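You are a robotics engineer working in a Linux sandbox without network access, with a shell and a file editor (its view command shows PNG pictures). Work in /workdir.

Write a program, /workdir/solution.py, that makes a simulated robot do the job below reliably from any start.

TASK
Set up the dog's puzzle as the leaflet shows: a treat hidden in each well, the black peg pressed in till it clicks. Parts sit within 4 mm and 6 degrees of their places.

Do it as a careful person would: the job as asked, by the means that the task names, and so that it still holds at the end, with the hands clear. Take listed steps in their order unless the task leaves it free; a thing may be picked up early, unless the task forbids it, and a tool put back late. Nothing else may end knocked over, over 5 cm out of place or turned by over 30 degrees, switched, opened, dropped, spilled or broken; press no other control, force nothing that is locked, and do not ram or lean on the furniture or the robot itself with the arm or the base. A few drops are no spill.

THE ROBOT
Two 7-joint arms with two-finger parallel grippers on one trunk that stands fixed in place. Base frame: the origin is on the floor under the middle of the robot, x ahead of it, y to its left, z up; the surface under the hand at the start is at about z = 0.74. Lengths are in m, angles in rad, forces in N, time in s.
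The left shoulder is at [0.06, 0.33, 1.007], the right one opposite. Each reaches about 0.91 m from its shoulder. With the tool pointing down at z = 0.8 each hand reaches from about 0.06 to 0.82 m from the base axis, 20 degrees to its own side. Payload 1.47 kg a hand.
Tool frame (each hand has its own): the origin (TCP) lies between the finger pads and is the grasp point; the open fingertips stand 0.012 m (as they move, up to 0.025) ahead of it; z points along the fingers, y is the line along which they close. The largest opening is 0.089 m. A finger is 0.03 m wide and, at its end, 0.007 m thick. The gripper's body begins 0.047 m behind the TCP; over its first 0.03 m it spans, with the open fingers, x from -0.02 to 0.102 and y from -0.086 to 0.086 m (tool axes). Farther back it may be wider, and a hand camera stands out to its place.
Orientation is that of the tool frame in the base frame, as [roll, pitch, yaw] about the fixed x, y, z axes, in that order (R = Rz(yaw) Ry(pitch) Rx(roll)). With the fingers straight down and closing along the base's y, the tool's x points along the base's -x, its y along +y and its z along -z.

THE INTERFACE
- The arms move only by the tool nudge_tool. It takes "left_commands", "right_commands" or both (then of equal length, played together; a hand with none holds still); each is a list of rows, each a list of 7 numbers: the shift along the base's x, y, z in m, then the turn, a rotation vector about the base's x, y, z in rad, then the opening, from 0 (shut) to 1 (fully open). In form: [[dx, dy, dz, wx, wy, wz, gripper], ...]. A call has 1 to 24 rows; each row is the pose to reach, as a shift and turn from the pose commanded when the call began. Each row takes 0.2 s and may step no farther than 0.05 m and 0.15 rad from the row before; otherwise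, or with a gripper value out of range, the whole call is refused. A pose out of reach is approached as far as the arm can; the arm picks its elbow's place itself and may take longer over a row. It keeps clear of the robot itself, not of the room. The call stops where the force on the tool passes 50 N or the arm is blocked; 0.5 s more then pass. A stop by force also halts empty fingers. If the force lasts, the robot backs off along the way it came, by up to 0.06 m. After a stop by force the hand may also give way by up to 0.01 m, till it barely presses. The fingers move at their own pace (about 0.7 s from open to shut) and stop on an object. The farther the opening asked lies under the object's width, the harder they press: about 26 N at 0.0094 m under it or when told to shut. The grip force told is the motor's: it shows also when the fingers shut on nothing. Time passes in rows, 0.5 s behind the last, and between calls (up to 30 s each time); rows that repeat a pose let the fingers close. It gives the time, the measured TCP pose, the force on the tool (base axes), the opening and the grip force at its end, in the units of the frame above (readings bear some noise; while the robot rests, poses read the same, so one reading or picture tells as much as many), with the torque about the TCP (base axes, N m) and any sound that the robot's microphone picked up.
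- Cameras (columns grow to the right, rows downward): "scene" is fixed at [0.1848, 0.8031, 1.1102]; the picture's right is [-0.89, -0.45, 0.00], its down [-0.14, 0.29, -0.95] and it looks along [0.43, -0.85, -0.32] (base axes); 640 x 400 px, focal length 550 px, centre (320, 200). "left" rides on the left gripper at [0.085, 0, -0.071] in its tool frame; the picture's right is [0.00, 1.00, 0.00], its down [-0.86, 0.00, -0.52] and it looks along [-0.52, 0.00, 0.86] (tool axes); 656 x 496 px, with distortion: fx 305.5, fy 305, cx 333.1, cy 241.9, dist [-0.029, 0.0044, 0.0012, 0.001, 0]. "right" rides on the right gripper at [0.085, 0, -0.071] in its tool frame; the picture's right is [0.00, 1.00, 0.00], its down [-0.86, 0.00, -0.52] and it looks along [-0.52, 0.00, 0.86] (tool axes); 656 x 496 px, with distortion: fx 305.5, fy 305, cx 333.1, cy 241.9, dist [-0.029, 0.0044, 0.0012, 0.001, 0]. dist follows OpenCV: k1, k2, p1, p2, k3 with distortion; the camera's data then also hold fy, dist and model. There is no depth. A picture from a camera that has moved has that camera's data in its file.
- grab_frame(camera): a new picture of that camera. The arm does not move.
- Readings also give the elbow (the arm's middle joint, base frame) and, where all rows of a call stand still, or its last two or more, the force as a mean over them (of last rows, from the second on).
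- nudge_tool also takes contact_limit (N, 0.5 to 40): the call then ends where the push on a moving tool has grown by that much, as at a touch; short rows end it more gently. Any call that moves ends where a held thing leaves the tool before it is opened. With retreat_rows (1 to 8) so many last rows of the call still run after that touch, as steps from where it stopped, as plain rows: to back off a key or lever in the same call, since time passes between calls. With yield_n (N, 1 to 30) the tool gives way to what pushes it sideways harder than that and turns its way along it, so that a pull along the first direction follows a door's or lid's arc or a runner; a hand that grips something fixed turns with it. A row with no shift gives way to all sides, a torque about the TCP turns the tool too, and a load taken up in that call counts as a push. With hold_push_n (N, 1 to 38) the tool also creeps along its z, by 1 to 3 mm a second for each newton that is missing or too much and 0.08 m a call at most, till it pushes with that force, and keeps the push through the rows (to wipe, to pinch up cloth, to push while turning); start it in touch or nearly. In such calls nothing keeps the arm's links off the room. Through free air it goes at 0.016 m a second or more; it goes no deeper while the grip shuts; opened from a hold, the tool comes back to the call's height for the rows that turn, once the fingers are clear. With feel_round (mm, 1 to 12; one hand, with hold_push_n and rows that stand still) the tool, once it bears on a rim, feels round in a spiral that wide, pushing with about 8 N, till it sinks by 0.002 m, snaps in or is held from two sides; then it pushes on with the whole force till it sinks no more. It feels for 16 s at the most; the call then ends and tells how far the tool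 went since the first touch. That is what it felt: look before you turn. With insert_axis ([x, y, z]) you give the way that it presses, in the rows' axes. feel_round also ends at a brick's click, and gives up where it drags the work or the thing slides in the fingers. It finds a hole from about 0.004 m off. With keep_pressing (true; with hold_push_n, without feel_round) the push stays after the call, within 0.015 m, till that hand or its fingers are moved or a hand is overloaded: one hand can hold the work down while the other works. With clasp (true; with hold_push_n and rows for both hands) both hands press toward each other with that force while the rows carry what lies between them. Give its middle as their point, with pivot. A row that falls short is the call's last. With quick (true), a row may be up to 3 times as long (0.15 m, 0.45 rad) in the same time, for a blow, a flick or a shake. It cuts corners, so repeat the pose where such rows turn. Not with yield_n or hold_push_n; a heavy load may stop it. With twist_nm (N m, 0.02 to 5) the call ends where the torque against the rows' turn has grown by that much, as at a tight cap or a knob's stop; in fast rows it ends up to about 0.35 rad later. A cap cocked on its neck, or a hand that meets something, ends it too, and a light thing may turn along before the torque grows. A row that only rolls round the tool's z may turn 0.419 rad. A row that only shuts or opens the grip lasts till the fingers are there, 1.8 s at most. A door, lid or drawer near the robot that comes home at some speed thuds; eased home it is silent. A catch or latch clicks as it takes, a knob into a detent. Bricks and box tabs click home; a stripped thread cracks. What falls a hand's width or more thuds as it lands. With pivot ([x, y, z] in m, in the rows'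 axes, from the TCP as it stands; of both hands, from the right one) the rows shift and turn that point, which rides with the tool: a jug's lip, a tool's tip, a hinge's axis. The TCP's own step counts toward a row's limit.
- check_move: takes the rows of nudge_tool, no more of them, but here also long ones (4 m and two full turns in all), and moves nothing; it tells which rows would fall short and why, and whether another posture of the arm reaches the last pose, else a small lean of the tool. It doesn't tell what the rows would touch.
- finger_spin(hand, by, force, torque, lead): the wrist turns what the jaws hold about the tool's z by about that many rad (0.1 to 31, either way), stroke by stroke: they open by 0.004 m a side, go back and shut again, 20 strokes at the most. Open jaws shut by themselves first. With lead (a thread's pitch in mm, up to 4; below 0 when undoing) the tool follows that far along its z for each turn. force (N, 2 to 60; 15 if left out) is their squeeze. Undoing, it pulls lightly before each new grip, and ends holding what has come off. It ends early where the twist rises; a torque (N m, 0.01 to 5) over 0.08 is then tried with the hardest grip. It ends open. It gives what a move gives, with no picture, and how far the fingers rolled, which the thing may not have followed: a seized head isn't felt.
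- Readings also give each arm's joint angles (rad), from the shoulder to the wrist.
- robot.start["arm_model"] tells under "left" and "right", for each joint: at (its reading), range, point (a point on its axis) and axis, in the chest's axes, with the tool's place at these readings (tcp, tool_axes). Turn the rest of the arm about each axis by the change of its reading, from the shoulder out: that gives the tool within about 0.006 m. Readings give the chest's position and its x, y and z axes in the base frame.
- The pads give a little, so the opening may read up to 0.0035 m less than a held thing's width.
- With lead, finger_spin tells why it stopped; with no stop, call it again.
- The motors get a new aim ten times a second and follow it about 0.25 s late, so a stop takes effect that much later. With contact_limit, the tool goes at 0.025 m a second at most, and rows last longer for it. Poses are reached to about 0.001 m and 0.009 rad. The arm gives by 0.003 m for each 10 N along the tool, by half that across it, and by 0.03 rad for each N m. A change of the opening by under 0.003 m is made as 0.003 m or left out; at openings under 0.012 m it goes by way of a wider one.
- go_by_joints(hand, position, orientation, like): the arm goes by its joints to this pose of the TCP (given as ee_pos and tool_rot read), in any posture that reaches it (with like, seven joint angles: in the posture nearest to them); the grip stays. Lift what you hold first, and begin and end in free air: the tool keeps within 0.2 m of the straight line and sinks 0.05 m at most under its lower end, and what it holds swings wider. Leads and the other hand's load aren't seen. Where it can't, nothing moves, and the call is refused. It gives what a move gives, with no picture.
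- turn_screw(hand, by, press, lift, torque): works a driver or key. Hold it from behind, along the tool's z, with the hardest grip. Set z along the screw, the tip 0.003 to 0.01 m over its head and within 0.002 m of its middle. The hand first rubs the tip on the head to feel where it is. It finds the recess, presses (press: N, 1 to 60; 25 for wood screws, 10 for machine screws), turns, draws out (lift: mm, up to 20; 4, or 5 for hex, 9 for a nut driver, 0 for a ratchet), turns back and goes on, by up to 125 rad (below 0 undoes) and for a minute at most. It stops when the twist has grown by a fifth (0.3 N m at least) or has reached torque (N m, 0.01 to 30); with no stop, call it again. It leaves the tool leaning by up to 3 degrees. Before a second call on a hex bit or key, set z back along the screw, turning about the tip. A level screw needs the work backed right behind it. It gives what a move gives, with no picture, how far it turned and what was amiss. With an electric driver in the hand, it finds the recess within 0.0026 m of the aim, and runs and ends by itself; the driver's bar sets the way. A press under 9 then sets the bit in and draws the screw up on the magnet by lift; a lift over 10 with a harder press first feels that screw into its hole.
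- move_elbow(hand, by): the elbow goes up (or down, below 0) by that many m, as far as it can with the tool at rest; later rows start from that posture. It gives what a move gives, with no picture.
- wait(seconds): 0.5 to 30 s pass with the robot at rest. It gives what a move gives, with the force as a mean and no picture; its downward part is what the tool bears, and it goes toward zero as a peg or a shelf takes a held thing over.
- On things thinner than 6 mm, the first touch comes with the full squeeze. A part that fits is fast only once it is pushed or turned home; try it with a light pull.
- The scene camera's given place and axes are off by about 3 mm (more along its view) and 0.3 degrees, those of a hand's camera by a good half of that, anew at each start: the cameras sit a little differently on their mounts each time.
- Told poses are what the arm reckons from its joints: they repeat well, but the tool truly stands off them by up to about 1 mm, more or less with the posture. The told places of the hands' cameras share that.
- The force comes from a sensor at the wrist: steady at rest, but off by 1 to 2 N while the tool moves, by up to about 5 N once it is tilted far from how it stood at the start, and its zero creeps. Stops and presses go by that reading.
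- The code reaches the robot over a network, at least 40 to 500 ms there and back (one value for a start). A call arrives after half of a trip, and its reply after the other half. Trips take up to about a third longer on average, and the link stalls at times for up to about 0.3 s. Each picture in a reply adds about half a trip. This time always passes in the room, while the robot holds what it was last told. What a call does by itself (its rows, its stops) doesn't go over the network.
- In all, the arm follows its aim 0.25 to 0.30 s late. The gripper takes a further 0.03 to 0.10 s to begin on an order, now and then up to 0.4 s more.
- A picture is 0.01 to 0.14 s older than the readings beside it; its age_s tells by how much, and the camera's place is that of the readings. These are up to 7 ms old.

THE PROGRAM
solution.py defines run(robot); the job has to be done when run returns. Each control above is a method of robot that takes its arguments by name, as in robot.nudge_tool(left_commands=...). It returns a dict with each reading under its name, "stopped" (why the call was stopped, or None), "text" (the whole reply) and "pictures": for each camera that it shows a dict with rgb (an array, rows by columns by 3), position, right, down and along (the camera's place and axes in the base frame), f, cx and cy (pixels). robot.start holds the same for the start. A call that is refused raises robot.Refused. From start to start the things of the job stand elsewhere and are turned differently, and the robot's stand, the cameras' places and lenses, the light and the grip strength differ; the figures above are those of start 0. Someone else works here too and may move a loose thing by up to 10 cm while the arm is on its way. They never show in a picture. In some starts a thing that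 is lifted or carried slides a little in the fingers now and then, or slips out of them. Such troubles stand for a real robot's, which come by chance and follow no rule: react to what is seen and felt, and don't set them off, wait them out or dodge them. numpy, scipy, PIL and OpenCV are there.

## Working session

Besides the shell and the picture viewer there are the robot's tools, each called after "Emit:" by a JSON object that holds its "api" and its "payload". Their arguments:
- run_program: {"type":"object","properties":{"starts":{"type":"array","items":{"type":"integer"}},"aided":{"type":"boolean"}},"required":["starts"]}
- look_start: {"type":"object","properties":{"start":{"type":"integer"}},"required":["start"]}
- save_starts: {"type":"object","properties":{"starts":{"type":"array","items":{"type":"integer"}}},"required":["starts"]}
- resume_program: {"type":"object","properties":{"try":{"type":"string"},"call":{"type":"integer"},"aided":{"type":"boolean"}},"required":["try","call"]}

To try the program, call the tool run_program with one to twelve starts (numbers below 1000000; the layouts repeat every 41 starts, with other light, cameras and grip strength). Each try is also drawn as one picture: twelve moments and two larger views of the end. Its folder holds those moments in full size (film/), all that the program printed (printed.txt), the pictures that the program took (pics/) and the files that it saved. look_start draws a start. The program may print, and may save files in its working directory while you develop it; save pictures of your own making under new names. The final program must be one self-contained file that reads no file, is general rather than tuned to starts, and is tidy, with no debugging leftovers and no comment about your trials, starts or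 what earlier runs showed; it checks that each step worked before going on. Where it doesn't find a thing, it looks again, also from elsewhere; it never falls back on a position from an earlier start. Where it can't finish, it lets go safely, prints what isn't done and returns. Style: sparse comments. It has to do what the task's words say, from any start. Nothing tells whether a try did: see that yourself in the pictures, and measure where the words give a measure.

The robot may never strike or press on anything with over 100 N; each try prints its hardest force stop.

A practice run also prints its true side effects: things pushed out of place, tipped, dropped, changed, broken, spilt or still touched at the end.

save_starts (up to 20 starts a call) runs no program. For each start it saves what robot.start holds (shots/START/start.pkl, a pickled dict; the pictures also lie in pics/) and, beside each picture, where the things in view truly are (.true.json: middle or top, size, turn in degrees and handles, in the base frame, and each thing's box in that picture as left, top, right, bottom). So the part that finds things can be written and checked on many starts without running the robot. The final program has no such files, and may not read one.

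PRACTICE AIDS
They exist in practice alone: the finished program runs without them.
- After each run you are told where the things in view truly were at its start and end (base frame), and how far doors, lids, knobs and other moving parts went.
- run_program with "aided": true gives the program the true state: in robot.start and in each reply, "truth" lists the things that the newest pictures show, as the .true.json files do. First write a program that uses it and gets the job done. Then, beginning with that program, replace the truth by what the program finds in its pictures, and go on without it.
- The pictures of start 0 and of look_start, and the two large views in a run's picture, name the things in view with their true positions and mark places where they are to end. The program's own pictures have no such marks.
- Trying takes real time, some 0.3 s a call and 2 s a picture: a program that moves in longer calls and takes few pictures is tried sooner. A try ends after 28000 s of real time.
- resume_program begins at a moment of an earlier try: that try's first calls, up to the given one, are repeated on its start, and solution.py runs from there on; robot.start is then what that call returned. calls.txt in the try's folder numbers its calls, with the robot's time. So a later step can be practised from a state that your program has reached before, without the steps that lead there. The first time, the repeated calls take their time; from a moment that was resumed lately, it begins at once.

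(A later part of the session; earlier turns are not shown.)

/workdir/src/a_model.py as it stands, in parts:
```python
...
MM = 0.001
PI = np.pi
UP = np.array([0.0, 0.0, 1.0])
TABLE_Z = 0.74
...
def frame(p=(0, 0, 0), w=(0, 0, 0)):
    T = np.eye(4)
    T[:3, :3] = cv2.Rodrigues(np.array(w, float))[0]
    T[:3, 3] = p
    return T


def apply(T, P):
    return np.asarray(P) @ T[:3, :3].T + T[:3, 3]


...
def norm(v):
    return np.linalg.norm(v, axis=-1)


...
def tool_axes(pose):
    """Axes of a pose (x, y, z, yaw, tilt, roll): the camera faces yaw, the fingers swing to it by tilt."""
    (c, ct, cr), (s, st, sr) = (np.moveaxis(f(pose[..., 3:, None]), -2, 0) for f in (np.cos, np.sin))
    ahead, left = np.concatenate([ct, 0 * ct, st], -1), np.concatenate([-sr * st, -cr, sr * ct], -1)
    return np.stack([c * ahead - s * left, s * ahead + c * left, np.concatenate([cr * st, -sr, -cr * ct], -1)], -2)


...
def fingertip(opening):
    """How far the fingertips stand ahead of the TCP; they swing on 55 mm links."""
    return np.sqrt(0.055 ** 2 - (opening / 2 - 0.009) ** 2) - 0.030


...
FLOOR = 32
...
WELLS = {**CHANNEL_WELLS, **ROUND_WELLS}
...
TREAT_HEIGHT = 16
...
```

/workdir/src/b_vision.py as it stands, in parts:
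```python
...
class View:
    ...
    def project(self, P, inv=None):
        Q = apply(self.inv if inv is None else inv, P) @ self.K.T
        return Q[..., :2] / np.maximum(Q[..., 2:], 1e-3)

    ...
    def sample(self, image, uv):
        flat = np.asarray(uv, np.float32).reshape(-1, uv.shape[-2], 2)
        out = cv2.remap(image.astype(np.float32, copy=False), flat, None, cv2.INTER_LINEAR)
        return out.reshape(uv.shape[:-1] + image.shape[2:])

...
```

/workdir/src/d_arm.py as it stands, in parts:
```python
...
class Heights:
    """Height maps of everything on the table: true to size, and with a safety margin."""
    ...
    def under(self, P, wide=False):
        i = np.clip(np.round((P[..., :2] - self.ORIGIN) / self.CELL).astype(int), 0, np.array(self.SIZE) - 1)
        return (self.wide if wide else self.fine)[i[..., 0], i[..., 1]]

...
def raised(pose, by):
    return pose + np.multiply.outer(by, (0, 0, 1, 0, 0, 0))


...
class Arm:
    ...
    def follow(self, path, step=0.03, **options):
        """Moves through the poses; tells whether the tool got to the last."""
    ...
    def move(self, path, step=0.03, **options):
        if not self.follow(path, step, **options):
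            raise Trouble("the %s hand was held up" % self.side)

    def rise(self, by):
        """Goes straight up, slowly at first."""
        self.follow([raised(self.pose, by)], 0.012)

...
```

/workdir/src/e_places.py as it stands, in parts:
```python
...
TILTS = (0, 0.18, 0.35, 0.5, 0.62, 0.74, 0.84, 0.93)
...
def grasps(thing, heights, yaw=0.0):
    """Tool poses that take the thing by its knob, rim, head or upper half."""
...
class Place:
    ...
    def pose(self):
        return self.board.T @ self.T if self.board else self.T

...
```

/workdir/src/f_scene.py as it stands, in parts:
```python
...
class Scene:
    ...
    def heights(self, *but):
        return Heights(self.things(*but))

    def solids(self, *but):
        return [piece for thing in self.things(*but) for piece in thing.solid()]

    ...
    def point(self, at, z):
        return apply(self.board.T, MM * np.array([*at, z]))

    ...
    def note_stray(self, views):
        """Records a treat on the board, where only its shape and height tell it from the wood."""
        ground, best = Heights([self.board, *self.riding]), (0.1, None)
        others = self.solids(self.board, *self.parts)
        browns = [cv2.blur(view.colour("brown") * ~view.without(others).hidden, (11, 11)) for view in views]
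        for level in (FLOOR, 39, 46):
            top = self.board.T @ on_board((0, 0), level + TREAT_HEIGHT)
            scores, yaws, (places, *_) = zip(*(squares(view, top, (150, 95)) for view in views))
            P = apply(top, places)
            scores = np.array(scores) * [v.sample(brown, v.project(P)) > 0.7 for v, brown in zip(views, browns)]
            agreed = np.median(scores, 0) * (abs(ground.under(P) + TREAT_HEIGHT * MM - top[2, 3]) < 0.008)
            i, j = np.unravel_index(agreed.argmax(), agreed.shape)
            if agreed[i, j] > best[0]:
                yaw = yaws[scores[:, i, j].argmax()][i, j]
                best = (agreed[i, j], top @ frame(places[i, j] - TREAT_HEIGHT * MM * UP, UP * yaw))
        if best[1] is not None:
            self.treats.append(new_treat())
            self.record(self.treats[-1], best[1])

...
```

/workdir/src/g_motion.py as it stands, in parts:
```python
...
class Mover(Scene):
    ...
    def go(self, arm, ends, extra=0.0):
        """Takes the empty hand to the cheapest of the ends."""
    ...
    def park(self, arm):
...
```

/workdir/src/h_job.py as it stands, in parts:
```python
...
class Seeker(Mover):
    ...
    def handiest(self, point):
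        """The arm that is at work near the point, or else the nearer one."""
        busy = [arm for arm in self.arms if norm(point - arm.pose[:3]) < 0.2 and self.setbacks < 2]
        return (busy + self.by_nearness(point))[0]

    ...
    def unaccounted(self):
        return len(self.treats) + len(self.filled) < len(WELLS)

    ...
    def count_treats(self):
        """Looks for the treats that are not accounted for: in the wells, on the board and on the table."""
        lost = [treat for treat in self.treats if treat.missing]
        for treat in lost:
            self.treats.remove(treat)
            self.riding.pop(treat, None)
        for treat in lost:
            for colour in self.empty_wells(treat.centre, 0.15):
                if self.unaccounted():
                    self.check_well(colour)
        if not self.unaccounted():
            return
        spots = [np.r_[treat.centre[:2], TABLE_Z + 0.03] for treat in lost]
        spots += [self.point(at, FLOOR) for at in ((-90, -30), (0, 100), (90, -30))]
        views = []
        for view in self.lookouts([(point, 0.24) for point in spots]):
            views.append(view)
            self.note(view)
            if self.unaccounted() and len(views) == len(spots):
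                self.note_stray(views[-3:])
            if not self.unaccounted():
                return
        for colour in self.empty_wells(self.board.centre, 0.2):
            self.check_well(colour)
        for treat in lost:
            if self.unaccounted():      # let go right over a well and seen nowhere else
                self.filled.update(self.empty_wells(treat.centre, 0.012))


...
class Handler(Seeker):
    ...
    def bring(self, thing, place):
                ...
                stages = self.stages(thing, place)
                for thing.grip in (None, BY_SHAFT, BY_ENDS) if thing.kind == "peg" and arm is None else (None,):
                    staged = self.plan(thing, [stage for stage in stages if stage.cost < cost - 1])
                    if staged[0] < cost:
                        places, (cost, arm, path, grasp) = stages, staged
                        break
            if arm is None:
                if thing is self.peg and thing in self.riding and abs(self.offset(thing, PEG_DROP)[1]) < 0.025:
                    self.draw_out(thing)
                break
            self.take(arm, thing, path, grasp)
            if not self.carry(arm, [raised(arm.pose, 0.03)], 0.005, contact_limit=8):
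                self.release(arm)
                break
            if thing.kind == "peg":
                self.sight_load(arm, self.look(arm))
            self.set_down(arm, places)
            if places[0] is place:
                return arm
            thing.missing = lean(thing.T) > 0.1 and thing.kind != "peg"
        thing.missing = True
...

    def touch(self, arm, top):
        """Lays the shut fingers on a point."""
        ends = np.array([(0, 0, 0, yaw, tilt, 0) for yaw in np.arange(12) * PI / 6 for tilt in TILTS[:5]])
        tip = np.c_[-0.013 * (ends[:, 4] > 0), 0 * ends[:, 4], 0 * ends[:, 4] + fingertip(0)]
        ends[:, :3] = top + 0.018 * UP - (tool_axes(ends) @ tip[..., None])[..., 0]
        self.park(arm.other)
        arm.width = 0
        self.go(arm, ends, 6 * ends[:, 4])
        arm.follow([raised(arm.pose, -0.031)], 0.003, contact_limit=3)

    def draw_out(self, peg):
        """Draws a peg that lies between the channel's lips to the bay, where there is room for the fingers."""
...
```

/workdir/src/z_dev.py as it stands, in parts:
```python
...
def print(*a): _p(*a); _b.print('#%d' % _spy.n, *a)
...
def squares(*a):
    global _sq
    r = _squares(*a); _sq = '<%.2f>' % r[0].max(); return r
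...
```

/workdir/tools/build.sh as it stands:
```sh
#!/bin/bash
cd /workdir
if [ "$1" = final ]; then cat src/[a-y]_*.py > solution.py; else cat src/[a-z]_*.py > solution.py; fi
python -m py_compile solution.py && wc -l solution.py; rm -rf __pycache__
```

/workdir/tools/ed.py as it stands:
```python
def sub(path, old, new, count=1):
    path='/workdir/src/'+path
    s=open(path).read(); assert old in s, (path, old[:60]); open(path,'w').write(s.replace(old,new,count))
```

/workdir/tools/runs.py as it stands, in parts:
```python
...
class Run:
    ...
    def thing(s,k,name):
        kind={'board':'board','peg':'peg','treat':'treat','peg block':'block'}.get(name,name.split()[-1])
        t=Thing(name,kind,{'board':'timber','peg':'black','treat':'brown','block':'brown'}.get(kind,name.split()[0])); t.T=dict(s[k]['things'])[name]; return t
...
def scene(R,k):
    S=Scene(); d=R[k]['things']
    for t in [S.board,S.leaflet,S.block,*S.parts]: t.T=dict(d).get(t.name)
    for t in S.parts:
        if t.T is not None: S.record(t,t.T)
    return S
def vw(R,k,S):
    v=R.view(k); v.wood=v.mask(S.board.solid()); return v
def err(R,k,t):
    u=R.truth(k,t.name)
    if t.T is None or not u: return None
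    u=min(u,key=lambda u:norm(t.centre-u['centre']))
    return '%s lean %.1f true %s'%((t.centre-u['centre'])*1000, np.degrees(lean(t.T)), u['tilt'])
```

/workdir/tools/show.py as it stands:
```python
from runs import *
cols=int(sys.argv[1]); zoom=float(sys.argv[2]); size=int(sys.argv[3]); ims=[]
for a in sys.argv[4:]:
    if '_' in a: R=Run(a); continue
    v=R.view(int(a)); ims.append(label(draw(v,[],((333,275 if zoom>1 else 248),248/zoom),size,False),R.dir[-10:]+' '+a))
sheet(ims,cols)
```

```bash
cd /workdir/tools; python - <<'E'
from ed import sub
sub('f_scene.py','''        ground, best = Heights([self.board, *self.riding]), (0.1, None)
        others = self.solids(self.board, *self.parts)
''','''        ground, best = Heights([self.board, *self.riding]), (0.1, None)
        others = self.solids(self.board, *self.parts)
''')
sub('f_scene.py','''            scores, yaws, (places, *_) = zip(*(squares(view, top, (150, 95)) for view in views))
            P = apply(top, places)
            scores = np.array(scores) * [v.sample(brown, v.project(P)) > 0.7 for v, brown in zip(views, browns)]
            agreed = np.median(scores, 0) * (abs(ground.under(P) + TREAT_HEIGHT * MM - top[2, 3]) < 0.008)
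''','''            scores, yaws, (places, *_) = zip(*(squares(view, top, (152, 97)) for view in views))
            P = apply(top, places)
            scores = np.array(scores) * [v.sample(brown, v.project(P)) > 0.7 for v, brown in zip(views, browns)]
            borne = abs(np.maximum(ground.under(P) - TABLE_Z, FLOOR * MM) - level * MM) < 0.008
            off_wells = norm(places[..., None, :2] - MM * np.array([*WELLS.values()])).min(-1) > 0.014
            agreed = np.sort(scores, 0)[-2] * borne * off_wells
''')
sub('h_job.py','''        lost = [treat for treat in self.treats if treat.missing]
''','''        lost = [treat for treat in self.treats if treat.missing]
        let_go = [treat for treat in lost if treat in self.riding]
''')
sub('h_job.py','''((-90, -30), (0, 100), (90, -30))]''','''((-85, -45), (-85, 55), (85, 55), (85, -45))]''')
sub('h_job.py','''self.note_stray(views[-3:])''','''self.note_stray(views)''')
sub('h_job.py','''        for treat in lost:
            if self.unaccounted():      # let go right over a well and seen nowhere else
''','''        for treat in let_go:
            if self.unaccounted():      # put right into a well and seen nowhere else
''')
E
./build.sh final; cat > t42.py <<'E'
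from runs import *
cases=[('019_start54',17),('019_start54',56),('019_start57',50),('021_start59',20),('022_start46',58),('028_start108',59)]
for name,k in cases:
    R=Run(name); S=scene(R,k+3); views=[vw(R,j,S) for j in range(k,k+4)]
    S.note_stray(views); print(name,[err(R,k+3,t) for t in S.treats])
E
python t42.py; head -20 vis.py; grep -n -A25 "DEV DROP" ../runs/028_start104/log.txt | cut -c1-170 | head -90; for f in ../runs/02[3-7]*/printed.txt ../runs/01[3-7]*/printed.txt; do grep -H "slipped" $f; done | cut -c1-150
```

```text
1788 solution.py
019_start54 ['[ 0.99 -0.16  0.28] lean 0.0 true 0']
019_start54 ['[ 0.16 -0.58  0.24] lean 0.0 true 90']
019_start57 ['[1.62 0.16 0.13] lean 0.0 true 0']
021_start59 ['[-1.18  1.49 -7.13] lean 0.0 true 0']
022_start46 ['[0.05 0.23 0.24] lean 0.0 true 0']
028_start108 ['[ 0.45 -2.34  7.02] lean 0.0 true 0']
import sys,json,glob,os
sys.path.insert(0,'/workdir/tools')
import cam
exec(compile(''.join(open(f).read() for f in sorted(glob.glob('/workdir/src/[a-y]_*.py'))),'/workdir/solution.py','exec'))
NOM=np.eye(4); NOM[:3,:3]=np.array([[0,1,0],[-.856,0,-.517],[-.517,0,.856]]).T; NOM[:3,3]=[0.0847,0,-0.0702]
def view(path,opening=.0888,grey=None,mount=np.zeros(6)):
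    p=cam.load(path); T=frame(p['position']); T[:3,:3]=np.array([p['right'],p['down'],p['along']]).T
    return View(p,T@inverse(NOM),opening,mount,grey)
def draw(v,items=(),crop=None,size=400,hand=True):
    im=np.clip(v.rgb[:,:,::-1]*125,0,255).astype(np.uint8); M=np.array([[1.,0,0],[0,1,0]])
    if crop is not None:
        c,h=crop; s=size/(2*h); M=np.array([[s,0,size/2-s*c[0]],[0,s,size/2-s*c[1]]]); im=cv2.warpAffine(im,M,(size,size),flags=cv2.INTER_CUBIC)
    im=np.ascontiguousarray(im)
    if hand:
        for k in cv2.findContours(v.hidden.astype(np.uint8),cv2.RETR_LIST,1)[0]: cv2.polylines(im,[(k[:,0]*M[0,0]+M[:,2]).astype(np.int32)],True,(0,160,255),1)
    for th,T in items:
        for c,sd,ps in th.outlines:
            P,n=v.outline([apply(T,p) for p in ps],.0007)
            for u in v.project(P)*M[0,0]+M[:,2]:
                if 0<=u[0]<im.shape[1]-1 and 0<=u[1]<im.shape[0]-1: im[int(u[1]+.5),int(u[0]+.5)]=(255,255,255)
155:#105 t211 r hover<set_down  [ 604.  -190.1  861.2] F [0.2, 0.2, 0.8] op 0.0/22 {'stopped': 'DEV DROP orange slider'} [ 0.27  0.41 -0.02  1.81  0.01  0.92 -1.72]
156-#106 t212 r grip<hover  [ 604.  -190.1  861.2] F [0.1, 0.2, 0.7] op 0.0/22  
157-Trying again: the orange slider slipped out of the fingers
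158-#107 t214 r view_of<locate  [ 588.7 -234.7  902.4] F [-0.8, 0.0, -1.0] op 88.7/0  
159-#108 LOOK 25 right view_of<locate
160-#109 t220 r view_of<examine  [ 576.1 -325.3  861.6] F [-0.7, 0.5, 0.2] op 88.7/0  
161-#110 LOOK 26 right view_of<examine
162-#111 t224 r view_of<examine  [ 540.8 -304.1  860.7] F [0.3, 0.1, 0.1] op 88.7/0  
163-#112 LOOK 27 right view_of<examine
164-#113 t228 r view_of<examine  [ 574.  -279.9  861.7] F [0.7, 0.4, 1.6] op 88.7/0  
165-#114 LOOK 28 right view_of<examine
166-    examine True [0.85] orange slider [ 572.07 -297.63  757.28] yaw -63.9 lean 128.1 | err [0.07 0.37 0.28] yaw 116.0 tilt 128
167-    plan None orange slider cost inf None
168-    stages [0.64 0.64 0.64 0.64 0.64 0.64 0.64 0.64 0.64 0.64 0.64 0.64]
169-    plan None orange slider cost inf None
170-Trying again: there is no way to bring the orange slider
171-#115 t245 r view_of<locate  [ 531.6 -323.6  901.5] F [-0.1, 0.2, -0.7] op 88.7/0  
172-#116 LOOK 29 right view_of<locate
173-#117 t250 r view_of<examine  [ 576.1 -326.5  861.6] F [-0.4, 0.6, 0.2] op 88.7/0  
174-#118 LOOK 30 right view_of<examine
175-#119 t254 r view_of<examine  [ 541.9 -305.2  861.5] F [0.3, -0.2, 0.6] op 88.7/0  
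176-#120 LOOK 31 right view_of<examine
177-#121 t258 r view_of<examine  [ 573.3 -281.8  861.9] F [0.9, 0.6, 1.8] op 88.7/0  
178-#122 LOOK 32 right view_of<examine
179-    examine True [0.83] orange slider [ 572.14 -297.48  757.43] yaw -63.7 lean 127.8 | err [0.14 0.52 0.43] yaw 116.0 tilt 128
180-    plan None orange slider cost inf None
../runs/023_start20/printed.txt:Trying again: the orange slider slipped out of the fingers
../runs/023_start20/printed.txt:Trying again: the peg slipped out of the fingers
../runs/023_start24/printed.txt:Trying again: the peg slipped out of the fingers
../runs/023_start26/printed.txt:Trying again: the treat slipped out of the fingers
../runs/023_start29/printed.txt:Trying again: the treat slipped out of the fingers
../runs/024_start24/printed.txt:#122 Trying again: the orange slider slipped out of the fingers
../runs/024_start26/printed.txt:#174 Trying again: the peg slipped out of the fingers
../runs/027_start65/printed.txt:#70 Trying again: the treat slipped out of the fingers
../runs/013_start1/printed.txt:#147 Trying again: the purple slider slipped out of the fingers
../runs/015_start12/printed.txt:#43 Trying again: the treat slipped out of the fingers
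../runs/015_start12/printed.txt:#68 Trying again: the treat slipped out of the fingers
../runs/015_start12/printed.txt:#107 Trying again: the treat slipped out of the fingers
../runs/015_start12/printed.txt:#123 Trying again: the treat slipped out of the fingers
../runs/015_start13/printed.txt:#139 Trying again: the purple slider slipped out of the fingers
../runs/015_start13/printed.txt:#228 Trying again: the treat slipped out of the fingers
../runs/015_start14/printed.txt:#59 Trying again: the treat slipped out of the fingers
../runs/015_start14/printed.txt:#170 Trying again: the peg slipped out of the fingers
../runs/015_start14/printed.txt:#212 Trying again: the peg slipped out of the fingers
../runs/015_start14/printed.txt:#230 Trying again: the peg slipped out of the fingers
../runs/015_start15/printed.txt:#72 Trying again: the treat slipped out of the fingers
../runs/015_start15/printed.txt:#113 Trying again: the green slider slipped out of the fingers
../runs/015_start15/printed.txt:#158 Trying again: the orange slider slipped out of the fingers
../runs/015_start15/printed.txt:#357 Trying again: the red lid slipped out of the fingers
../runs/015_start16/printed.txt:#181 Trying again: the peg slipped out of the fingers
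../runs/015_start16/printed.txt:#198 Trying again: the peg slipped out of the fingers
../runs/015_start16/printed.txt:#236 Trying again: the peg slipped out of the fingers
../runs/015_start16/printed.txt:#267 Trying again: the peg slipped out of the fingers
../runs/015_start17/printed.txt:#87 Trying again: the green slider slipped out of the fingers
../runs/015_start17/printed.txt:#205 Trying again: the peg slipped out of the fingers
../runs/015_start18/printed.txt:#72 Trying again: the treat slipped out of the fingers
../runs/015_start18/printed.txt:#189 Trying again: the peg slipped out of the fingers
../runs/015_start18/printed.txt:#238 Trying again: the peg slipped out of the fingers
../runs/015_start18/printed.txt:#257 Trying again: the peg slipped out of the fingers
../runs/015_start19/printed.txt:#46 Trying again: the treat slipped out of the fingers
../runs/015_start19/printed.txt:#223 Trying again: the treat slipped out of the fingers
```

```bash
cd /workdir/tools; python - <<'E'
from ed import sub
sub('f_scene.py','FLOOR * MM) - level * MM) < 0.008','FLOOR * MM) - level * MM) < 0.004')
E
python t42.py; python show.py 3 1.4 420 028_start104 26 27 28
```

```text
019_start54 ['[ 0.99 -0.16  0.28] lean 0.0 true 0']
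019_start54 ['[ 0.16 -0.58  0.24] lean 0.0 true 90']
019_start57 ['[1.62 0.16 0.13] lean 0.0 true 0']
021_start59 ['[-1.38 -0.74 -0.13] lean 0.0 true 0']
022_start46 ['[0.05 0.23 0.24] lean 0.0 true 0']
028_start108 ['[-0.63  1.51  0.02] lean 0.0 true 0']
```

View /workdir/view/a.png

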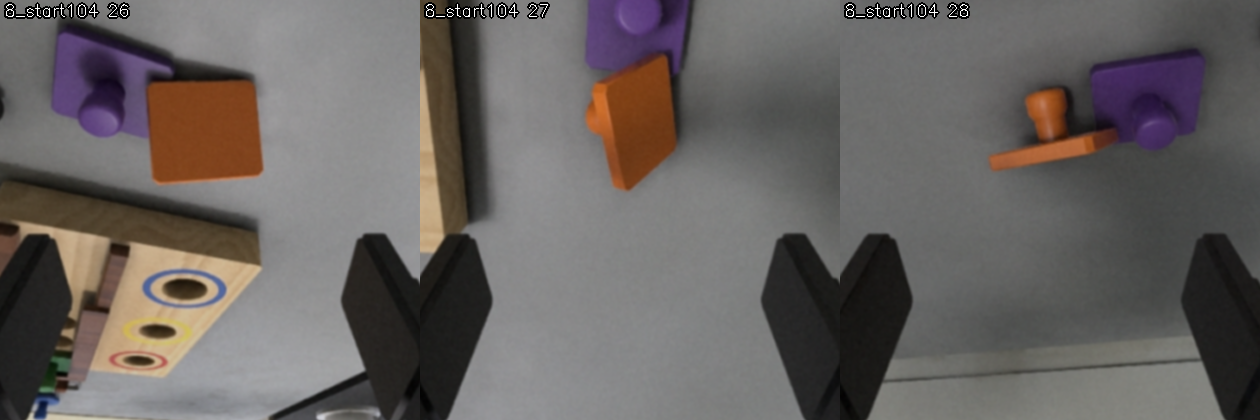

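```bash
cd /workdir/tools; python - <<'E'
from ed import sub
sub('h_job.py','''                    self.draw_out(thing)
                break
''','''                    self.draw_out(thing)
                elif self.setbacks:
                    self.shove(thing)
                break
''')
sub('h_job.py','''    def touch(self, arm, top):
        """Lays the shut fingers on a point."""
        ends = np.array([(0, 0, 0, yaw, tilt, 0) for yaw in np.arange(12) * PI / 6 for tilt in TILTS[:5]])
        tip = np.c_[-0.013 * (ends[:, 4] > 0), 0 * ends[:, 4], 0 * ends[:, 4] + fingertip(0)]
        ends[:, :3] = top + 0.018 * UP - (tool_axes(ends) @ tip[..., None])[..., 0]
        self.park(arm.other)
        arm.width = 0
        self.go(arm, ends, 6 * ends[:, 4])
        arm.follow([raised(arm.pose, -0.031)], 0.003, contact_limit=3)
''','''    def poise(self, arm, aims):
        """Brings the ends of the shut fingers to the best of the aims, each (point, yaw, cost)."""
        rows = np.array([(*point, yaw, tilt, 0, cost) for point, yaw, cost in aims for tilt in TILTS[:5]])
        ends, tilts = rows[:, :6], rows[:, 4]
        tip = np.c_[-0.013 * (tilts > 0), 0 * tilts, 0 * tilts + fingertip(0)]
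        ends[:, :3] -= (tool_axes(ends) @ tip[..., None])[..., 0]
        self.park(arm.other)
        arm.width = 0
        self.go(arm, ends, 6 * tilts + rows[:, 6])

    def touch(self, arm, top):
        self.poise(arm, [(top + 0.018 * UP, yaw, 0) for yaw in np.arange(12) * PI / 6])
        arm.follow([raised(arm.pose, -0.031)], 0.003, contact_limit=3)

    def shove(self, thing):
        """Pushes a thing that is hemmed in to where there is room for the fingers."""
        arm, others, aims = self.handiest(thing.centre), self.heights(thing), []
        body, moved = apply(thing.T, thing.points), copy.copy(thing)
        for yaw in np.arange(16) * PI / 8:
            way = frame(w=UP * yaw)[:3, 0]
            behind = thing.centre + way * (((body - thing.centre) @ way).min() - 0.02)
            behind[2] = body[:, 2].min() + 0.008
            moved.T = frame(0.05 * way) @ thing.T
            swept = body + np.linspace(0.005, 0.05, 6)[:, None, None] * way
            cost = (50 * np.mean(swept[..., 2] < others.under(swept) - 0.003) + 10 * norm(moved.centre - arm.shoulder)
                    + 5 * (others.under(behind, True) > behind[2]) + 3 * (not len(grasps(moved, others))))
            aims += [(behind + 0.02 * UP, yaw + side, cost) for side in (-PI / 2, PI / 2)]
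        self.poise(arm, aims)
        thing.missing = True
        arm.move([raised(arm.pose, -0.02)], 0.004, contact_limit=4)
        way = np.r_[arm.tool[:2, 1] * np.sign(arm.tool[:3, 1] @ (thing.centre - arm.pose[:3])), 0, 0, 0, 0]
        arm.follow([arm.pose + 0.065 * way], 0.004, contact_limit=5)
        arm.follow([arm.pose - 0.02 * way], 0.005, contact_limit=5)
        arm.rise(0.08)
''')
E
./build.sh final; cat sim.py | head -80
```

```text
1815 solution.py
"""Kinematic dry run of the whole job with perfect perception."""
import os; os.environ['OMP_NUM_THREADS']=os.environ['OPENBLAS_NUM_THREADS']='1'
import vis
from vis import *
from plantest import world, truth, warp
import pickle,time,io,contextlib
cv2.setNumThreads(1)
class Stub:
    def __init__(s,arm): s.T=arm.tool@NOM; s.tool=arm.tool; s.told=s.T
    def remount(s,m): pass
    def without(s,*a): return s
class Bot:
    Refused=RuntimeError
    def __init__(s,st): s.start=st; s.state={k:v for k,v in st.items() if k.startswith(('left','right'))}; s.n=0; s.bad=[]; s.t=0; s.H=None; s.last=np.zeros(3); s.berth={False:(999,''),True:(999,'')}
    def put(s,a,q,T):
        s.state[a.side+'_joint angles']=q.tolist(); s.state[a.side+'_ee_pos']=T[:3,3].tolist(); s.state[a.side+'_tool_rot']=Rotation.from_matrix(T[:3,:3]).as_euler('xyz').tolist()
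    def nudge_tool(s,**k):
        side='left' if 'left_commands' in k else 'right'; a=getattr(s.job,side); q=a.q[None]; s.n+=1; stopped=None
        for r in k[side+'_commands']:
            T=frame(a.aim[:3,3]+r[:3]); T[:3,:3]=frame(w=r[3:6])[:3,:3]@a.aim[:3,:3]; s.t+=.2
            pose=np.r_[T[:3,3],heading(T[:3,1])+PI/2,np.arctan2(T[2,0],-T[2,2]),-np.arcsin(T[2,1])]
            q=a.solve(q,pose[None],3)
            if s.H is None: s.H=Heights([s.job.leaflet])
            P=np.vstack([*hand_points(s.state[side+'_opening'])]+([apply(a.held,a.load.points)] if a.load else []))
            b=float(s.H.berth(apply(T,P))); flat=norm(T[:2,3]-s.last[:2])>.008; s.last=T[:3,3]
            s.berth[flat]=min(s.berth[flat],(round(b*1000),a.load.kind if a.load else ''))
            if (q[0]<a.range[:,0]).any() or (q[0]>a.range[:,1]).any() or norm(a.kinematics(q)[0][0]-T[:3,3])>.004:
                s.bad.append((s.n,side,q[0].round(2))); q=np.clip(q,*a.range.T)
        s.put(a,q[0],T); w=r[6]*a.widest; s.t+=1
        was=s.state[side+'_opening']
        near=[t for t in s.job.things() if t.kind in GRIPS and norm(grip_point(t)-T[:3,3])<.03]
        if a.load: w=max(w,was)
        elif near and was>.025: w=max(w,GRIPS[near[0].kind][1]*MM)
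        s.state[side+'_opening']=w
        return dict(s.state,stopped=stopped,heard='snap')
    def go_by_joints(s,hand,position,orientation,like):
        a=getattr(s.job,hand); T=frame(position); T[:3,:3]=Rotation.from_euler('xyz',orientation).as_matrix()
        pose=np.r_[T[:3,3],heading(T[:3,1])+PI/2,np.arctan2(T[2,0],-T[2,2]),-np.arcsin(T[2,1])]
        s.put(a,a.solve(np.array(like)[None],pose[None],8)[0],T); s.t+=2; return dict(s.state,stopped=None)
def scatter(J,rng):
    J.board.T=frame((rng.uniform(.44,.63),rng.uniform(-.18,.03),.74),UP*rng.uniform(-PI,PI))
    J.leaflet.T=frame((rng.uniform(.83,.88),rng.uniform(-.1,0),.74))
    J.block.T=frame((.707,-.323,.74)); taken=[(J.block.T[:2,3],.036)]
    def free(p,r):
        b=abs(apply(inverse(J.board.T),np.r_[p,.74])[:2])-(.15,.095)
        return norm(np.maximum(b,0))>r+.02 and all(norm(p-c)>r+s+.015 for c,s in taken) and not (p[0]>J.leaflet.T[0,3]-r-.03 and abs(p[1]-J.leaflet.T[1,3])<.21+r+.02)
    def draw(lo,hi,r):
        while True:
            p=rng.uniform(lo,hi)
            if free(p,r): taken.append((p,r)); return p
    D=frame((*draw((.62,.15),(.74,.31),.08),.744),UP*rng.uniform(-2,-1.3))
    for t,(x,y) in zip(J.treats,[(x,y) for x in (-.045,0,.045) for y in (-.023,.023)]): t.T=D@frame((x,y,0),UP*rng.uniform(-.4,.4))
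    for t in J.lids.values(): t.T=frame((*draw((.40,.05),(.93,.5),.028),.74))
    for t in J.sliders.values(): t.T=frame((*draw((.38,-.5),(.87,-.08),.038),.74),UP*rng.uniform(-PI,PI))
    J.peg.T=frame((*draw((.42,-.5),(.81,0),.03),.74))@resting(J.peg,leaning(rng.uniform(-PI,PI),PEG_LEAN))
class Dry(Job):
    def look(s,arm): return Stub(arm)
    def track_board(s,v): return True
    seek_board=track_board
    def note(s,v,but=None): pass
    def sight(s,t,v,spread=None):
        s.record(t,t.T)
        if t not in s.asked and t not in s.riding and s.rng.random()<s.chance: s.asked.add(t); t.missing=True; return False
        return True
    def sight_load(s,a,v): pass
    def holds_treat(s,v,c): return any(norm(t.centre[:2]-s.point(WELLS[c],0)[:2])<.01 for t in s.treats)
    def lid_shows(s,v,l): return norm((s.true if l.T is None else l.T)[:2,3]-s.point(ROUND_WELLS[l.colour],0)[:2])<.01
    def count_treats(s):
        for t in s.treats: t.missing=False
    def locate(s,t):
        s.true=t.T; Seeker.locate(s,t)
    def measure(s,t,p,views): s.record(t,s.true if t.T is None else t.T); return True
    def peg_in_hole(s):
        p=s.point(PEG_HOLE,PEG_LOOSE+PEG_LENGTH); s.view_of(s.handiest(p),p,.15); return norm(s.peg.centre[:2]-p[:2])<.01
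    def plan(s,t,places,arms=None):
        r=Mover.plan(s,t,places,arms)
        if not arms: s.notes.append(t.kind[0]+('%s%.1f'%(r[1].side[0].upper(),r[0]) if r[1] else 'XX'))
        return r
def dry(seed,chance=0.3):
    s=seed%20; W=world(s); bot=Bot(W.robot.start); J=Dry(bot); bot.job=J; J.rng=np.random.default_rng(seed); J.asked=set(); J.chance=chance; J.notes=[]
```

```bash
cd /workdir/tools; cat t35.py; nproc; cp -r ../src ../old/src9; (time python t35.py > /tmp/t35_before.txt 2>&1); tail -5 /tmp/t35_before.txt; wc -l /tmp/t35_before.txt
```

```text
"""examine sets from the logs, measured again"""
from runs import *
import re
def cases(pats):
    for p in pats:
      for d in sorted(glob.glob('/workdir/runs/'+p)):
        if not os.path.exists(d+'/looks.pkl'): continue
        last=[]; name=None
        lines=open(d+'/log.txt').read().split('\n')
        for i,l in enumerate(lines):
            m=re.match(r'#\d+ LOOK (\d+) \w+ view_of<examine',l)
            if m: last.append(int(m[1]))
            m=re.match(r'\s+examine (True|False) \[([\d.]+)\] (None|\w+ slider|\w+ lid|peg|treat)',l)
            if m and len(last)>=3: yield os.path.basename(d),tuple(last[-3:]),m[1],m[2],m[3],l[l.find('lean'):]
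def one(c):
    R=Run(c[0]); ks=c[1]; S=scene(R,ks[1]); name=c[4]
    if name=='None': name=[t.name for t in S.parts if t.T is None]; name=name[0] if name else 'treat'
    t=new_treat() if name=='treat' else [t for t in S.parts if t.name==name][0]
    S.riding.pop(t,None); t.T=None
    vs=[vw(R,k,S) for k in ks]
    A=np.zeros((3,3)); b=np.zeros(3)
    for v in vs:
        d=v.tool[:3,:3]@(-np.sin(CAMERA_PITCH-.13),0,np.cos(CAMERA_PITCH-.13)); P=np.eye(3)-np.outer(d,d); A+=P; b+=P@apply(v.tool,CAMERA)
    ok=S.measure(t,np.linalg.solve(A,b),vs)
    return '%s %s %s was %s %s %s\n      now %s %s'%(c[0],ks[0],name,c[2],c[3],c[5],ok,err(R,ks[2],t))
if __name__=='__main__':
    from multiprocessing import Pool
    C=list(cases(sys.argv[2:]))[:int(sys.argv[1])]
    for o in Pool(2).imap(one,C): print(o,flush=True)
2
Traceback (most recent call last):
  File "/workdir/tools/t35.py", line 28, in <module>
    C=list(cases(sys.argv[2:]))[:int(sys.argv[1])]
                                     ~~~~~~~~^^^
IndexError: list index out of range
5 /tmp/t35_before.txt
real	0m0.600s
user	0m0.713s
sys	0m0.074s
```

```bash
cd /workdir/tools; (time timeout 560 python t35.py 200 '028_*' '027_*' '022_*' '024_*' > /tmp/t35_before.txt 2>&1); cut -c1-150 /tmp/t35_before.txt | paste - - | sed 's/  */ /g'
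```

```text
028_start104 26 orange slider was True 0.85 lean 128.1 | err [0.07 0.37 0.28] yaw 116.0 tilt 128	 now True [0.07 0.37 0.28] lean 128.1 true 128
028_start104 30 orange slider was True 0.83 lean 127.8 | err [0.14 0.52 0.43] yaw 116.0 tilt 128	 now True [0.14 0.52 0.43] lean 127.8 true 128
028_start104 34 orange slider was True 0.85 lean 128.1 | err [0.08 0.26 0.38] yaw 116.0 tilt 128	 now True [0.08 0.26 0.38] lean 128.1 true 128
028_start104 38 orange slider was True 0.80 lean 128.1 | err [-0.01 0.39 0.46] yaw 116.0 tilt 128	 now True [-0.01 0.38 0.47] lean 128.1 true 128
028_start104 42 orange slider was True 0.84 lean 128.1 | err [0.03 0.28 0.37] yaw 116.0 tilt 128	 now True [0.03 0.28 0.37] lean 128.1 true 128
028_start104 46 orange slider was True 0.85 lean 127.9 | err [0.07 0.37 0.38] yaw 116.0 tilt 128	 now True [0.07 0.37 0.38] lean 127.9 true 128
028_start104 50 orange slider was True 0.85 lean 128.1 | err [0.12 0.45 0.27] yaw 116.0 tilt 128	 now True [0.12 0.45 0.27] lean 128.1 true 128
028_start108 38 peg was False 0.00 e	 now False None
028_start108 41 peg was True 0.76 lean 82.5 | err [ 1.26 -0.1 -0.27] yaw 121.0 tilt 82	 now True [ 1.26 -0.1 -0.28] lean 82.5 true 82
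028_start109 19 treat was True 0.90 lean 0.0 | err [-0.01 -0.33 0.22] yaw -88.0 tilt 0	 now True [-0.07 -0.34 0.17] lean 0.0 true 0
028_start109 36 purple slider was True 0.81 lean 0.0 | err [-0.6 -0.01 -0.11] yaw 80.0 tilt 0	 now True [-0.61 -0.02 -0.11] lean 0.0 true 0
028_start109 47 peg was True 0.52 lean 59.7 | err [ 0.27 -0.88 0.2 ] yaw 79.0 tilt 58	 now True [ 0.2 -0.79 0.16] lean 59.4 true 58
028_start109 56 peg was True 0.73 lean 82.5 | err [ 0.3 -0.61 -0.68] yaw -1.0 tilt 82	 now True [ 0.29 -0.6 -0.66] lean 82.5 true 82
028_start110 30 purple slider was True 0.91 lean 0.0 | err [-1.24 -0.46 -0.24] yaw -56.0 tilt 0	 now True [-1.24 -0.46 -0.23] lean 0.0 true 0
028_start110 41 peg was False 0.02 e	 now False None
028_start110 45 peg was False 0.04 e	 now False None
028_start110 51 peg was True 0.70 lean 82.5 | err [-1.02 0.05 -0.45] yaw -176.0 tilt 82	 now True [-1.02 0.05 -0.45] lean 82.5 true 82
028_start110 65 peg was True 0.42 lean 0.0 | err [ 3.54 -1.06 -1.09] yaw 151.0 tilt 15	 now True [ 3.53 -1.05 -1.13] lean 0.0 true 15
028_start110 72 peg was True 0.76 lean 82.5 | err [-0.74 -0.89 -0.63] yaw 171.0 tilt 82	 now True [-0.74 -0.89 -0.63] lean 82.5 true 82
028_start143 22 green slider was True 0.92 lean 0.0 | err [ 1.23 -0.5 -0.02] yaw -57.0 tilt 0	 now True [ 1.23 -0.5 -0.02] lean 0.0 true 0
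028_start143 44 peg was True 0.63 lean 132.4 | err [ 0.95 0.72 -0.79] yaw 38.0 tilt 131	 now True [ 0.93 0.72 -0.77] lean 132.3 true 131
028_start143 51 peg was True 0.72 lean 82.5 | err [ 1.05 0.91 -1.08] yaw -5.0 tilt 82	 now True [ 1.05 0.91 -1.08] lean 82.5 true 82
028_start147 36 peg was False 0.27 e	 now False None
028_start147 39 peg was False 0.10 e	 now False None
028_start147 46 peg was False 0.08 e	 now False None
028_start147 49 peg was False 0.30 e	 now False None
028_start147 54 peg was False 0.25 e	 now False None
028_start147 57 peg was False 0.05 e	 now False None
028_start147 62 peg was False 0.00 e	 now False None
028_start147 65 peg was False 0.14 e	 now False None
028_start147 68 peg was False 0.09 e	 now False None
028_start147 74 peg was False 0.07 e	 now False None
028_start147 79 peg was False 0.26 e	 now False None
028_start147 82 peg was False 0.05 e	 now False None
028_start147 87 peg was False 0.00 e	 now False None
028_start147 90 peg was False 0.00 e	 now False None
028_start147 96 peg was False 0.29 e	 now False None
028_start147 100 peg was True 0.45 lean 82.5 | err [ 1.52 -0.53 -2.08] yaw -53.0 tilt 83	 now True [ 1.52 -0.52 -2.08] lean 82.5 true 83
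028_start147 107 peg was True 0.70 lean 82.5 | err [ 1.18 0.51 -0.87] yaw -20.0 tilt 82	 now True [ 1.18 0.51 -0.88] lean 82.5 true 82
028_start45 38 peg was False 0.00 e	 now False None
028_start45 41 peg was True 0.73 lean 82.5 | err [-0.8 -0.81 -1.23] yaw -41.0 tilt 82	 now True [-0.78 -0.81 -1.22] lean 82.5 true 82
028_start45 59 blue lid was True 0.83 lean 16.2 | err [-0.98 0.46 -1.25] yaw 1.0 tilt 15	 now True [-0.99 0.45 -1.26] lean 16.3 true 15
028_start61 35 peg was False 0.00 e	 now False None
028_start61 38 peg was True 0.69 lean 82.5 | err [ 0.24 -0.61 -1.93] yaw -106.0 tilt 82	 now True [ 0.24 -0.61 -1.94] lean 82.5 true 82
028_start61 47 peg was False 0.06 e	 now False None
028_start61 50 peg was True 0.63 lean 82.5 | err [-0.15 -1.31 -0.52] yaw -53.0 tilt 82	 now True [-0.16 -1.31 -0.49] lean 82.5 true 82
027_start103 30 purple slider was True 0.96 lean 0.0 | err [0.15 0.41 0.06] yaw 161.0 tilt 0	 now True [0.15 0.41 0.06] lean 0.0 true 0
027_start107 53 treat was True 0.84 lean 0.0 | err [-0.17 0.52 -0.57] yaw -66.0 tilt 0	 now True [-0.17 0.52 -0.57] lean 0.0 true 0
027_start24 21 treat was True 0.90 lean 0.0 | err [-0.36 -0.01 -0.26] yaw -114.0 tilt 0	 now True [-0.36 -0.01 -0.26] lean 0.0 true 0
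027_start61 19 treat was True 0.92 lean 0.0 | err [ 0.98 0.51 -0.16] yaw -113.0 tilt 0	 now True [ 0.98 0.51 -0.16] lean 0.0 true 0
027_start61 41 peg was True 0.77 lean 82.5 | err [-0.92 -1.23 0.04] yaw -62.0 tilt 82	 now True [-0.92 -1.23 0.04] lean 82.5 true 82
027_start65 35 purple slider was True 0.75 lean 0.0 | err [-0.16 0.83 -0.06] yaw 12.0 tilt 0	 now True [-0.16 0.83 -0.06] lean 0.0 true 0
022_start46 30 purple slider was True 0.91 lean 0.0 | err [-0.05 -0.3 -0.37] yaw 99.0 tilt 0	 now True [-0.05 -0.3 -0.37] lean 0.0 true 0
022_start46 35 purple slider was True 0.90 lean 0.0 | err [-0.28 0.7 -0.42] yaw 99.0 tilt 0	 now True [-0.28 0.7 -0.42] lean 0.0 true 0
022_start46 45 peg was True 0.74 lean 82.5 | err [-1.09 0.34 -1.1 ] yaw 93.0 tilt 82	 now True [-1.08 0.32 -1.07] lean 82.5 true 82
022_start49 40 peg was False 0.00 e	 now False None
022_start49 43 peg was True 0.69 lean 82.5 | err [ 0.64 0.64 -0.58] yaw -169.0 tilt 82	 now True [ 0.64 0.64 -0.58] lean 82.5 true 82
022_start49 64 yellow lid was True 0.92 lean 0.0 | err [-0.07 0.77 -0.06] yaw -40.0 tilt 0	 now True [-0.07 0.77 -0.06] lean 0.0 true 0
022_start49 72 red lid was True 0.86 lean 0.0 | err [0.06 0.03 0.07] yaw -59.0 tilt 0	 now True [0.06 0.03 0.07] lean 0.0 true 0
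022_start50 26 treat was True 0.81 lean 0.0 | err [ 0.28 1.18 -0.45] yaw -105.0 tilt 0	 now True [ 0.28 1.18 -0.45] lean 0.0 true 0
022_start50 34 green slider was True 0.88 lean 0.0 | err [0.63 0.87 0.26] yaw 116.0 tilt 0	 now True [0.63 0.87 0.26] lean 0.0 true 0
022_start50 56 peg was False 0.00 e	 now False None
022_start50 60 peg was False 0.00 e	 now False None
022_start50 63 peg was False 0.00 e	 now False None
022_start50 66 peg was False 0.12 e	 now False None
022_start50 72 peg was False 0.09 e	 now False None
022_start50 75 peg was False 0.00 e	 now False None
022_start50 79 peg was False 0.00 e	 now False None
022_start50 85 peg was False 0.00 e	 now False None
022_start50 88 peg was False 0.06 e	 now False None
022_start50 94 peg was False 0.10 e	 now False None
022_start50 97 peg was False 0.00 e	 now False None
022_start50 101 peg was False 0.00 e	 now False None
022_start50 107 peg was False 0.00 e	 now False None
022_start50 113 peg was False 0.08 e	 now False None
022_start50 116 peg was False 0.00 e	 now False None
022_start50 119 peg was False 0.04 e	 now False None
022_start50 123 peg was False 0.00 e	 now False None
022_start50 127 peg was False 0.00 e	 now False None
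022_start50 132 peg was False 0.00 e	 now False None
022_start50 138 peg was False 0.10 e	 now False None
022_start50 141 peg was False 0.07 e	 now False None
022_start50 145 peg was False 0.00 e	 now False None
022_start50 151 peg was False 0.00 e	 now False None
022_start50 157 peg was False 0.00 e	 now False None
022_start50 160 peg was False 0.09 e	 now False None
022_start50 163 peg was False 0.06 e	 now False None
022_start50 167 peg was False 0.00 e	 now False None
022_start50 171 peg was False 0.04 e	 now False None
022_start50 176 peg was False 0.10 e	 now False None
022_start50 179 peg was False 0.00 e	 now False None
022_start50 185 peg was False 0.10 e	 now False None
022_start50 188 peg was False 0.07 e	 now False None
022_start50 191 peg was False 0.00 e	 now False None
022_start50 195 peg was False 0.00 e	 now False None
022_start50 201 peg was False 0.00 e	 now False None
022_start50 207 peg was False 0.08 e	 now False None
022_start50 210 peg was False 0.00 e	 now False None
022_start50 214 peg was False 0.00 e	 now False None
022_start50 219 peg was False 0.00 e	 now False None
022_start50 223 peg was False 0.06 e	 now False None
022_start50 226 peg was False 0.00 e	 now False None
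022_start50 229 peg was False 0.06 e	 now False None
022_start51 38 peg was True 0.74 lean 82.5 | err [-0.24 -0.06 -0.51] yaw -13.0 tilt 82	 now True [-0.24 -0.06 -0.52] lean 82.5 true 82
022_start51 45 peg was True 0.38 lean 57.1 | err [-0.35 0.2 0.15] yaw 100.0 tilt 57	 now True [-0.35 0.21 0.14] lean 57.1 true 57
022_start51 66 yellow lid was True 0.67 lean 0.0 | err [-0.66 1.03 0.83] yaw -47.0 tilt 0	 now True [-0.66 1.03 0.83] lean 0.0 true 0
022_start52 27 orange slider was True 0.88 lean 0.0 | err [-0.04 0.7 0.1 ] yaw 29.0 tilt 0	 now True [-0.04 0.7 0.1 ] lean 0.0 true 0
022_start52 44 peg was True 0.72 lean 82.5 | err [ 0.38 0.61 -0.46] yaw 64.0 tilt 82	 now True [ 0.38 0.61 -0.46] lean 82.5 true 82
022_start52 50 peg was False 0.00 e	 now False None
022_start52 53 peg was True 0.74 lean 82.5 | err [-0.37 -0.19 -0.44] yaw 116.0 tilt 82	 now True [-0.37 -0.19 -0.44] lean 82.5 true 82
022_start53 18 treat was True 0.92 lean 0.0 | err [ 1.13 -1.52 -0.41] yaw -89.0 tilt 0	 now True [ 1.13 -1.52 -0.41] lean 0.0 true 0
022_start53 43 purple slider was True 0.86 lean 0.0 | err [ 0.93 -0.96 0.2 ] yaw -89.0 tilt 0	 now True [ 0.94 -0.96 0.2 ] lean 0.0 true 0
022_start53 62 blue lid was True 0.78 lean 0.0 | err [ 0.52 -1.19 0.16] yaw 65.0 tilt 0	 now True [ 0.53 -1.19 0.17] lean 0.0 true 0
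022_start53 70 yellow lid was True 0.88 lean 0.0 | err [-0.51 -0.79 0.09] yaw 169.0 tilt 0	 now True [-0.51 -0.79 0.08] lean 0.0 true 0
022_start54 15 treat was True 0.93 lean 0.0 | err [ 0.5 0.99 -0.75] yaw -110.0 tilt 0	 now True [ 0.5 0.99 -0.75] lean 0.0 true 0
022_start54 27 treat was True 0.92 lean 0.0 | err [ 1.01 1.05 -0.13] yaw 7.0 tilt 90	 now True [ 1.01 1.04 -0.13] lean 0.0 true 90
022_start54 50 purple slider was True 0.95 lean 120.3 | err [ 1.07 -0.45 -0.27] yaw -6.0 tilt 120	 now True [ 1.07 -0.45 -0.26] lean 120.3 true 120
022_start54 56 purple slider was True 0.92 lean 120.1 | err [ 0.94 -0.18 -0.31] yaw 60.0 tilt 120	 now True [ 0.94 -0.18 -0.32] lean 120.1 true 120
022_start54 62 purple slider was True 0.93 lean 0.0 | err [ 0.15 -1.03 -0. ] yaw -86.0 tilt 0	 now True [ 0.15 -1.03 -0. ] lean 0.0 true 0
022_start54 76 peg was True 0.70 lean 82.5 | err [ 0.94 -0.12 -0.86] yaw -117.0 tilt 82	 now True [ 0.94 -0.12 -0.86] lean 82.5 true 82
022_start54 104 red lid was True 0.92 lean 0.0 | err [0.79 0.93 0.09] yaw 63.0 tilt 0	 now True [0.79 0.93 0.09] lean 0.0 true 0
024_start20 50 blue lid was True 0.86 lean 0.0 | err [-0.77 0.04 0.22] yaw 117.0 tilt 0	 now True [-0.77 0.04 0.22] lean 0.0 true 0
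024_start24 30 orange slider was True 0.96 lean 0.0 | err [ 0.99 0.73 -0.24] yaw -30.0 tilt 0	 now True [ 0.99 0.73 -0.24] lean 0.0 true 0
024_start24 67 purple slider was False 0.28 e	 now True [-0.88 -0.19 -0.16] lean 0.0 true 0
024_start24 71 purple slider was False 0.25 e	 now True [-1.2 -0.25 -0.16] lean 0.0 true 0
024_start24 75 purple slider was False 0.25 e	 now True [-0.77 -0.17 -0.16] lean 0.0 true 0
024_start24 82 purple slider was False 0.21 e	 now True [-0.92 -0.2 -0.16] lean 0.0 true 0
024_start24 86 purple slider was False 0.26 e	 now True [-0.79 -0.17 -0.16] lean 0.0 true 0
024_start24 91 purple slider was False 0.28 e	 now True [-0.73 -0.16 -0.16] lean 0.0 true 0
024_start24 98 purple slider was False 0.27 e	 now True [-1.07 -0.23 -0.16] lean 0.0 true 0
024_start24 102 purple slider was False 0.27 e	 now True [-1.03 -0.22 -0.16] lean 0.0 true 0
024_start24 107 purple slider was False 0.26 e	 now True [-0.78 -0.17 -0.16] lean 0.0 true 0
024_start24 114 purple slider was False 0.26 e	 now True [-0.89 -0.19 -0.16] lean 0.0 true 0
024_start24 118 purple slider was False 0.24 e	 now True [-0.78 -0.17 -0.16] lean 0.0 true 0
024_start24 123 purple slider was False 0.23 e	 now True [-0.82 -0.18 -0.16] lean 0.0 true 0
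024_start24 130 purple slider was False 0.23 e	 now True [-0.93 -0.2 -0.16] lean 0.0 true 0
024_start24 136 purple slider was False 0.22 e	 now True [-0.75 -0.16 -0.16] lean 0.0 true 0
024_start24 143 purple slider was False 0.23 e	 now True [-0.68 -0.15 -0.16] lean 0.0 true 0
024_start24 149 purple slider was False 0.24 e	 now True [-1.03 -0.22 -0.16] lean 0.0 true 0
024_start24 156 purple slider was False 0.26 e	 now True [-0.86 -0.19 -0.16] lean 0.0 true 0
024_start24 160 purple slider was False 0.32 e	 now True [-1.27 -0.27 -0.16] lean 0.0 true 0
024_start24 165 purple slider was False 0.25 e	 now True [-0.67 -0.15 -0.16] lean 0.0 true 0
024_start24 172 purple slider was False 0.25 e	 now True [-1.36 -0.29 -0.16] lean 0.0 true 0
024_start24 182 purple slider was False 0.27 e	 now True [-0.77 -0.17 -0.16] lean 0.0 true 0
024_start24 186 purple slider was False 0.26 e	 now True [-0.91 -0.2 -0.16] lean 0.0 true 0
024_start25 47 treat was True 0.89 lean 0.0 | err [ 0.14 -0.7 -1.32] yaw -70.0 tilt 0	 now True [ 0.13 -0.7 -1.32] lean 0.0 true 0
024_start26 21 treat was True 0.86 lean 84.3 | err [1.27 1.15 0.95] yaw -104.0 tilt 0	 now True [0.64 1.65 1.19] lean 0.0 true 0
024_start26 43 peg was True 0.72 lean 82.5 | err [-0.77 -1. -0.5 ] yaw 13.0 tilt 82	 now True [-0.77 -1. -0.5 ] lean 82.5 true 82
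real	2m49.303s
user	5m30.999s
sys	0m2.292s
```

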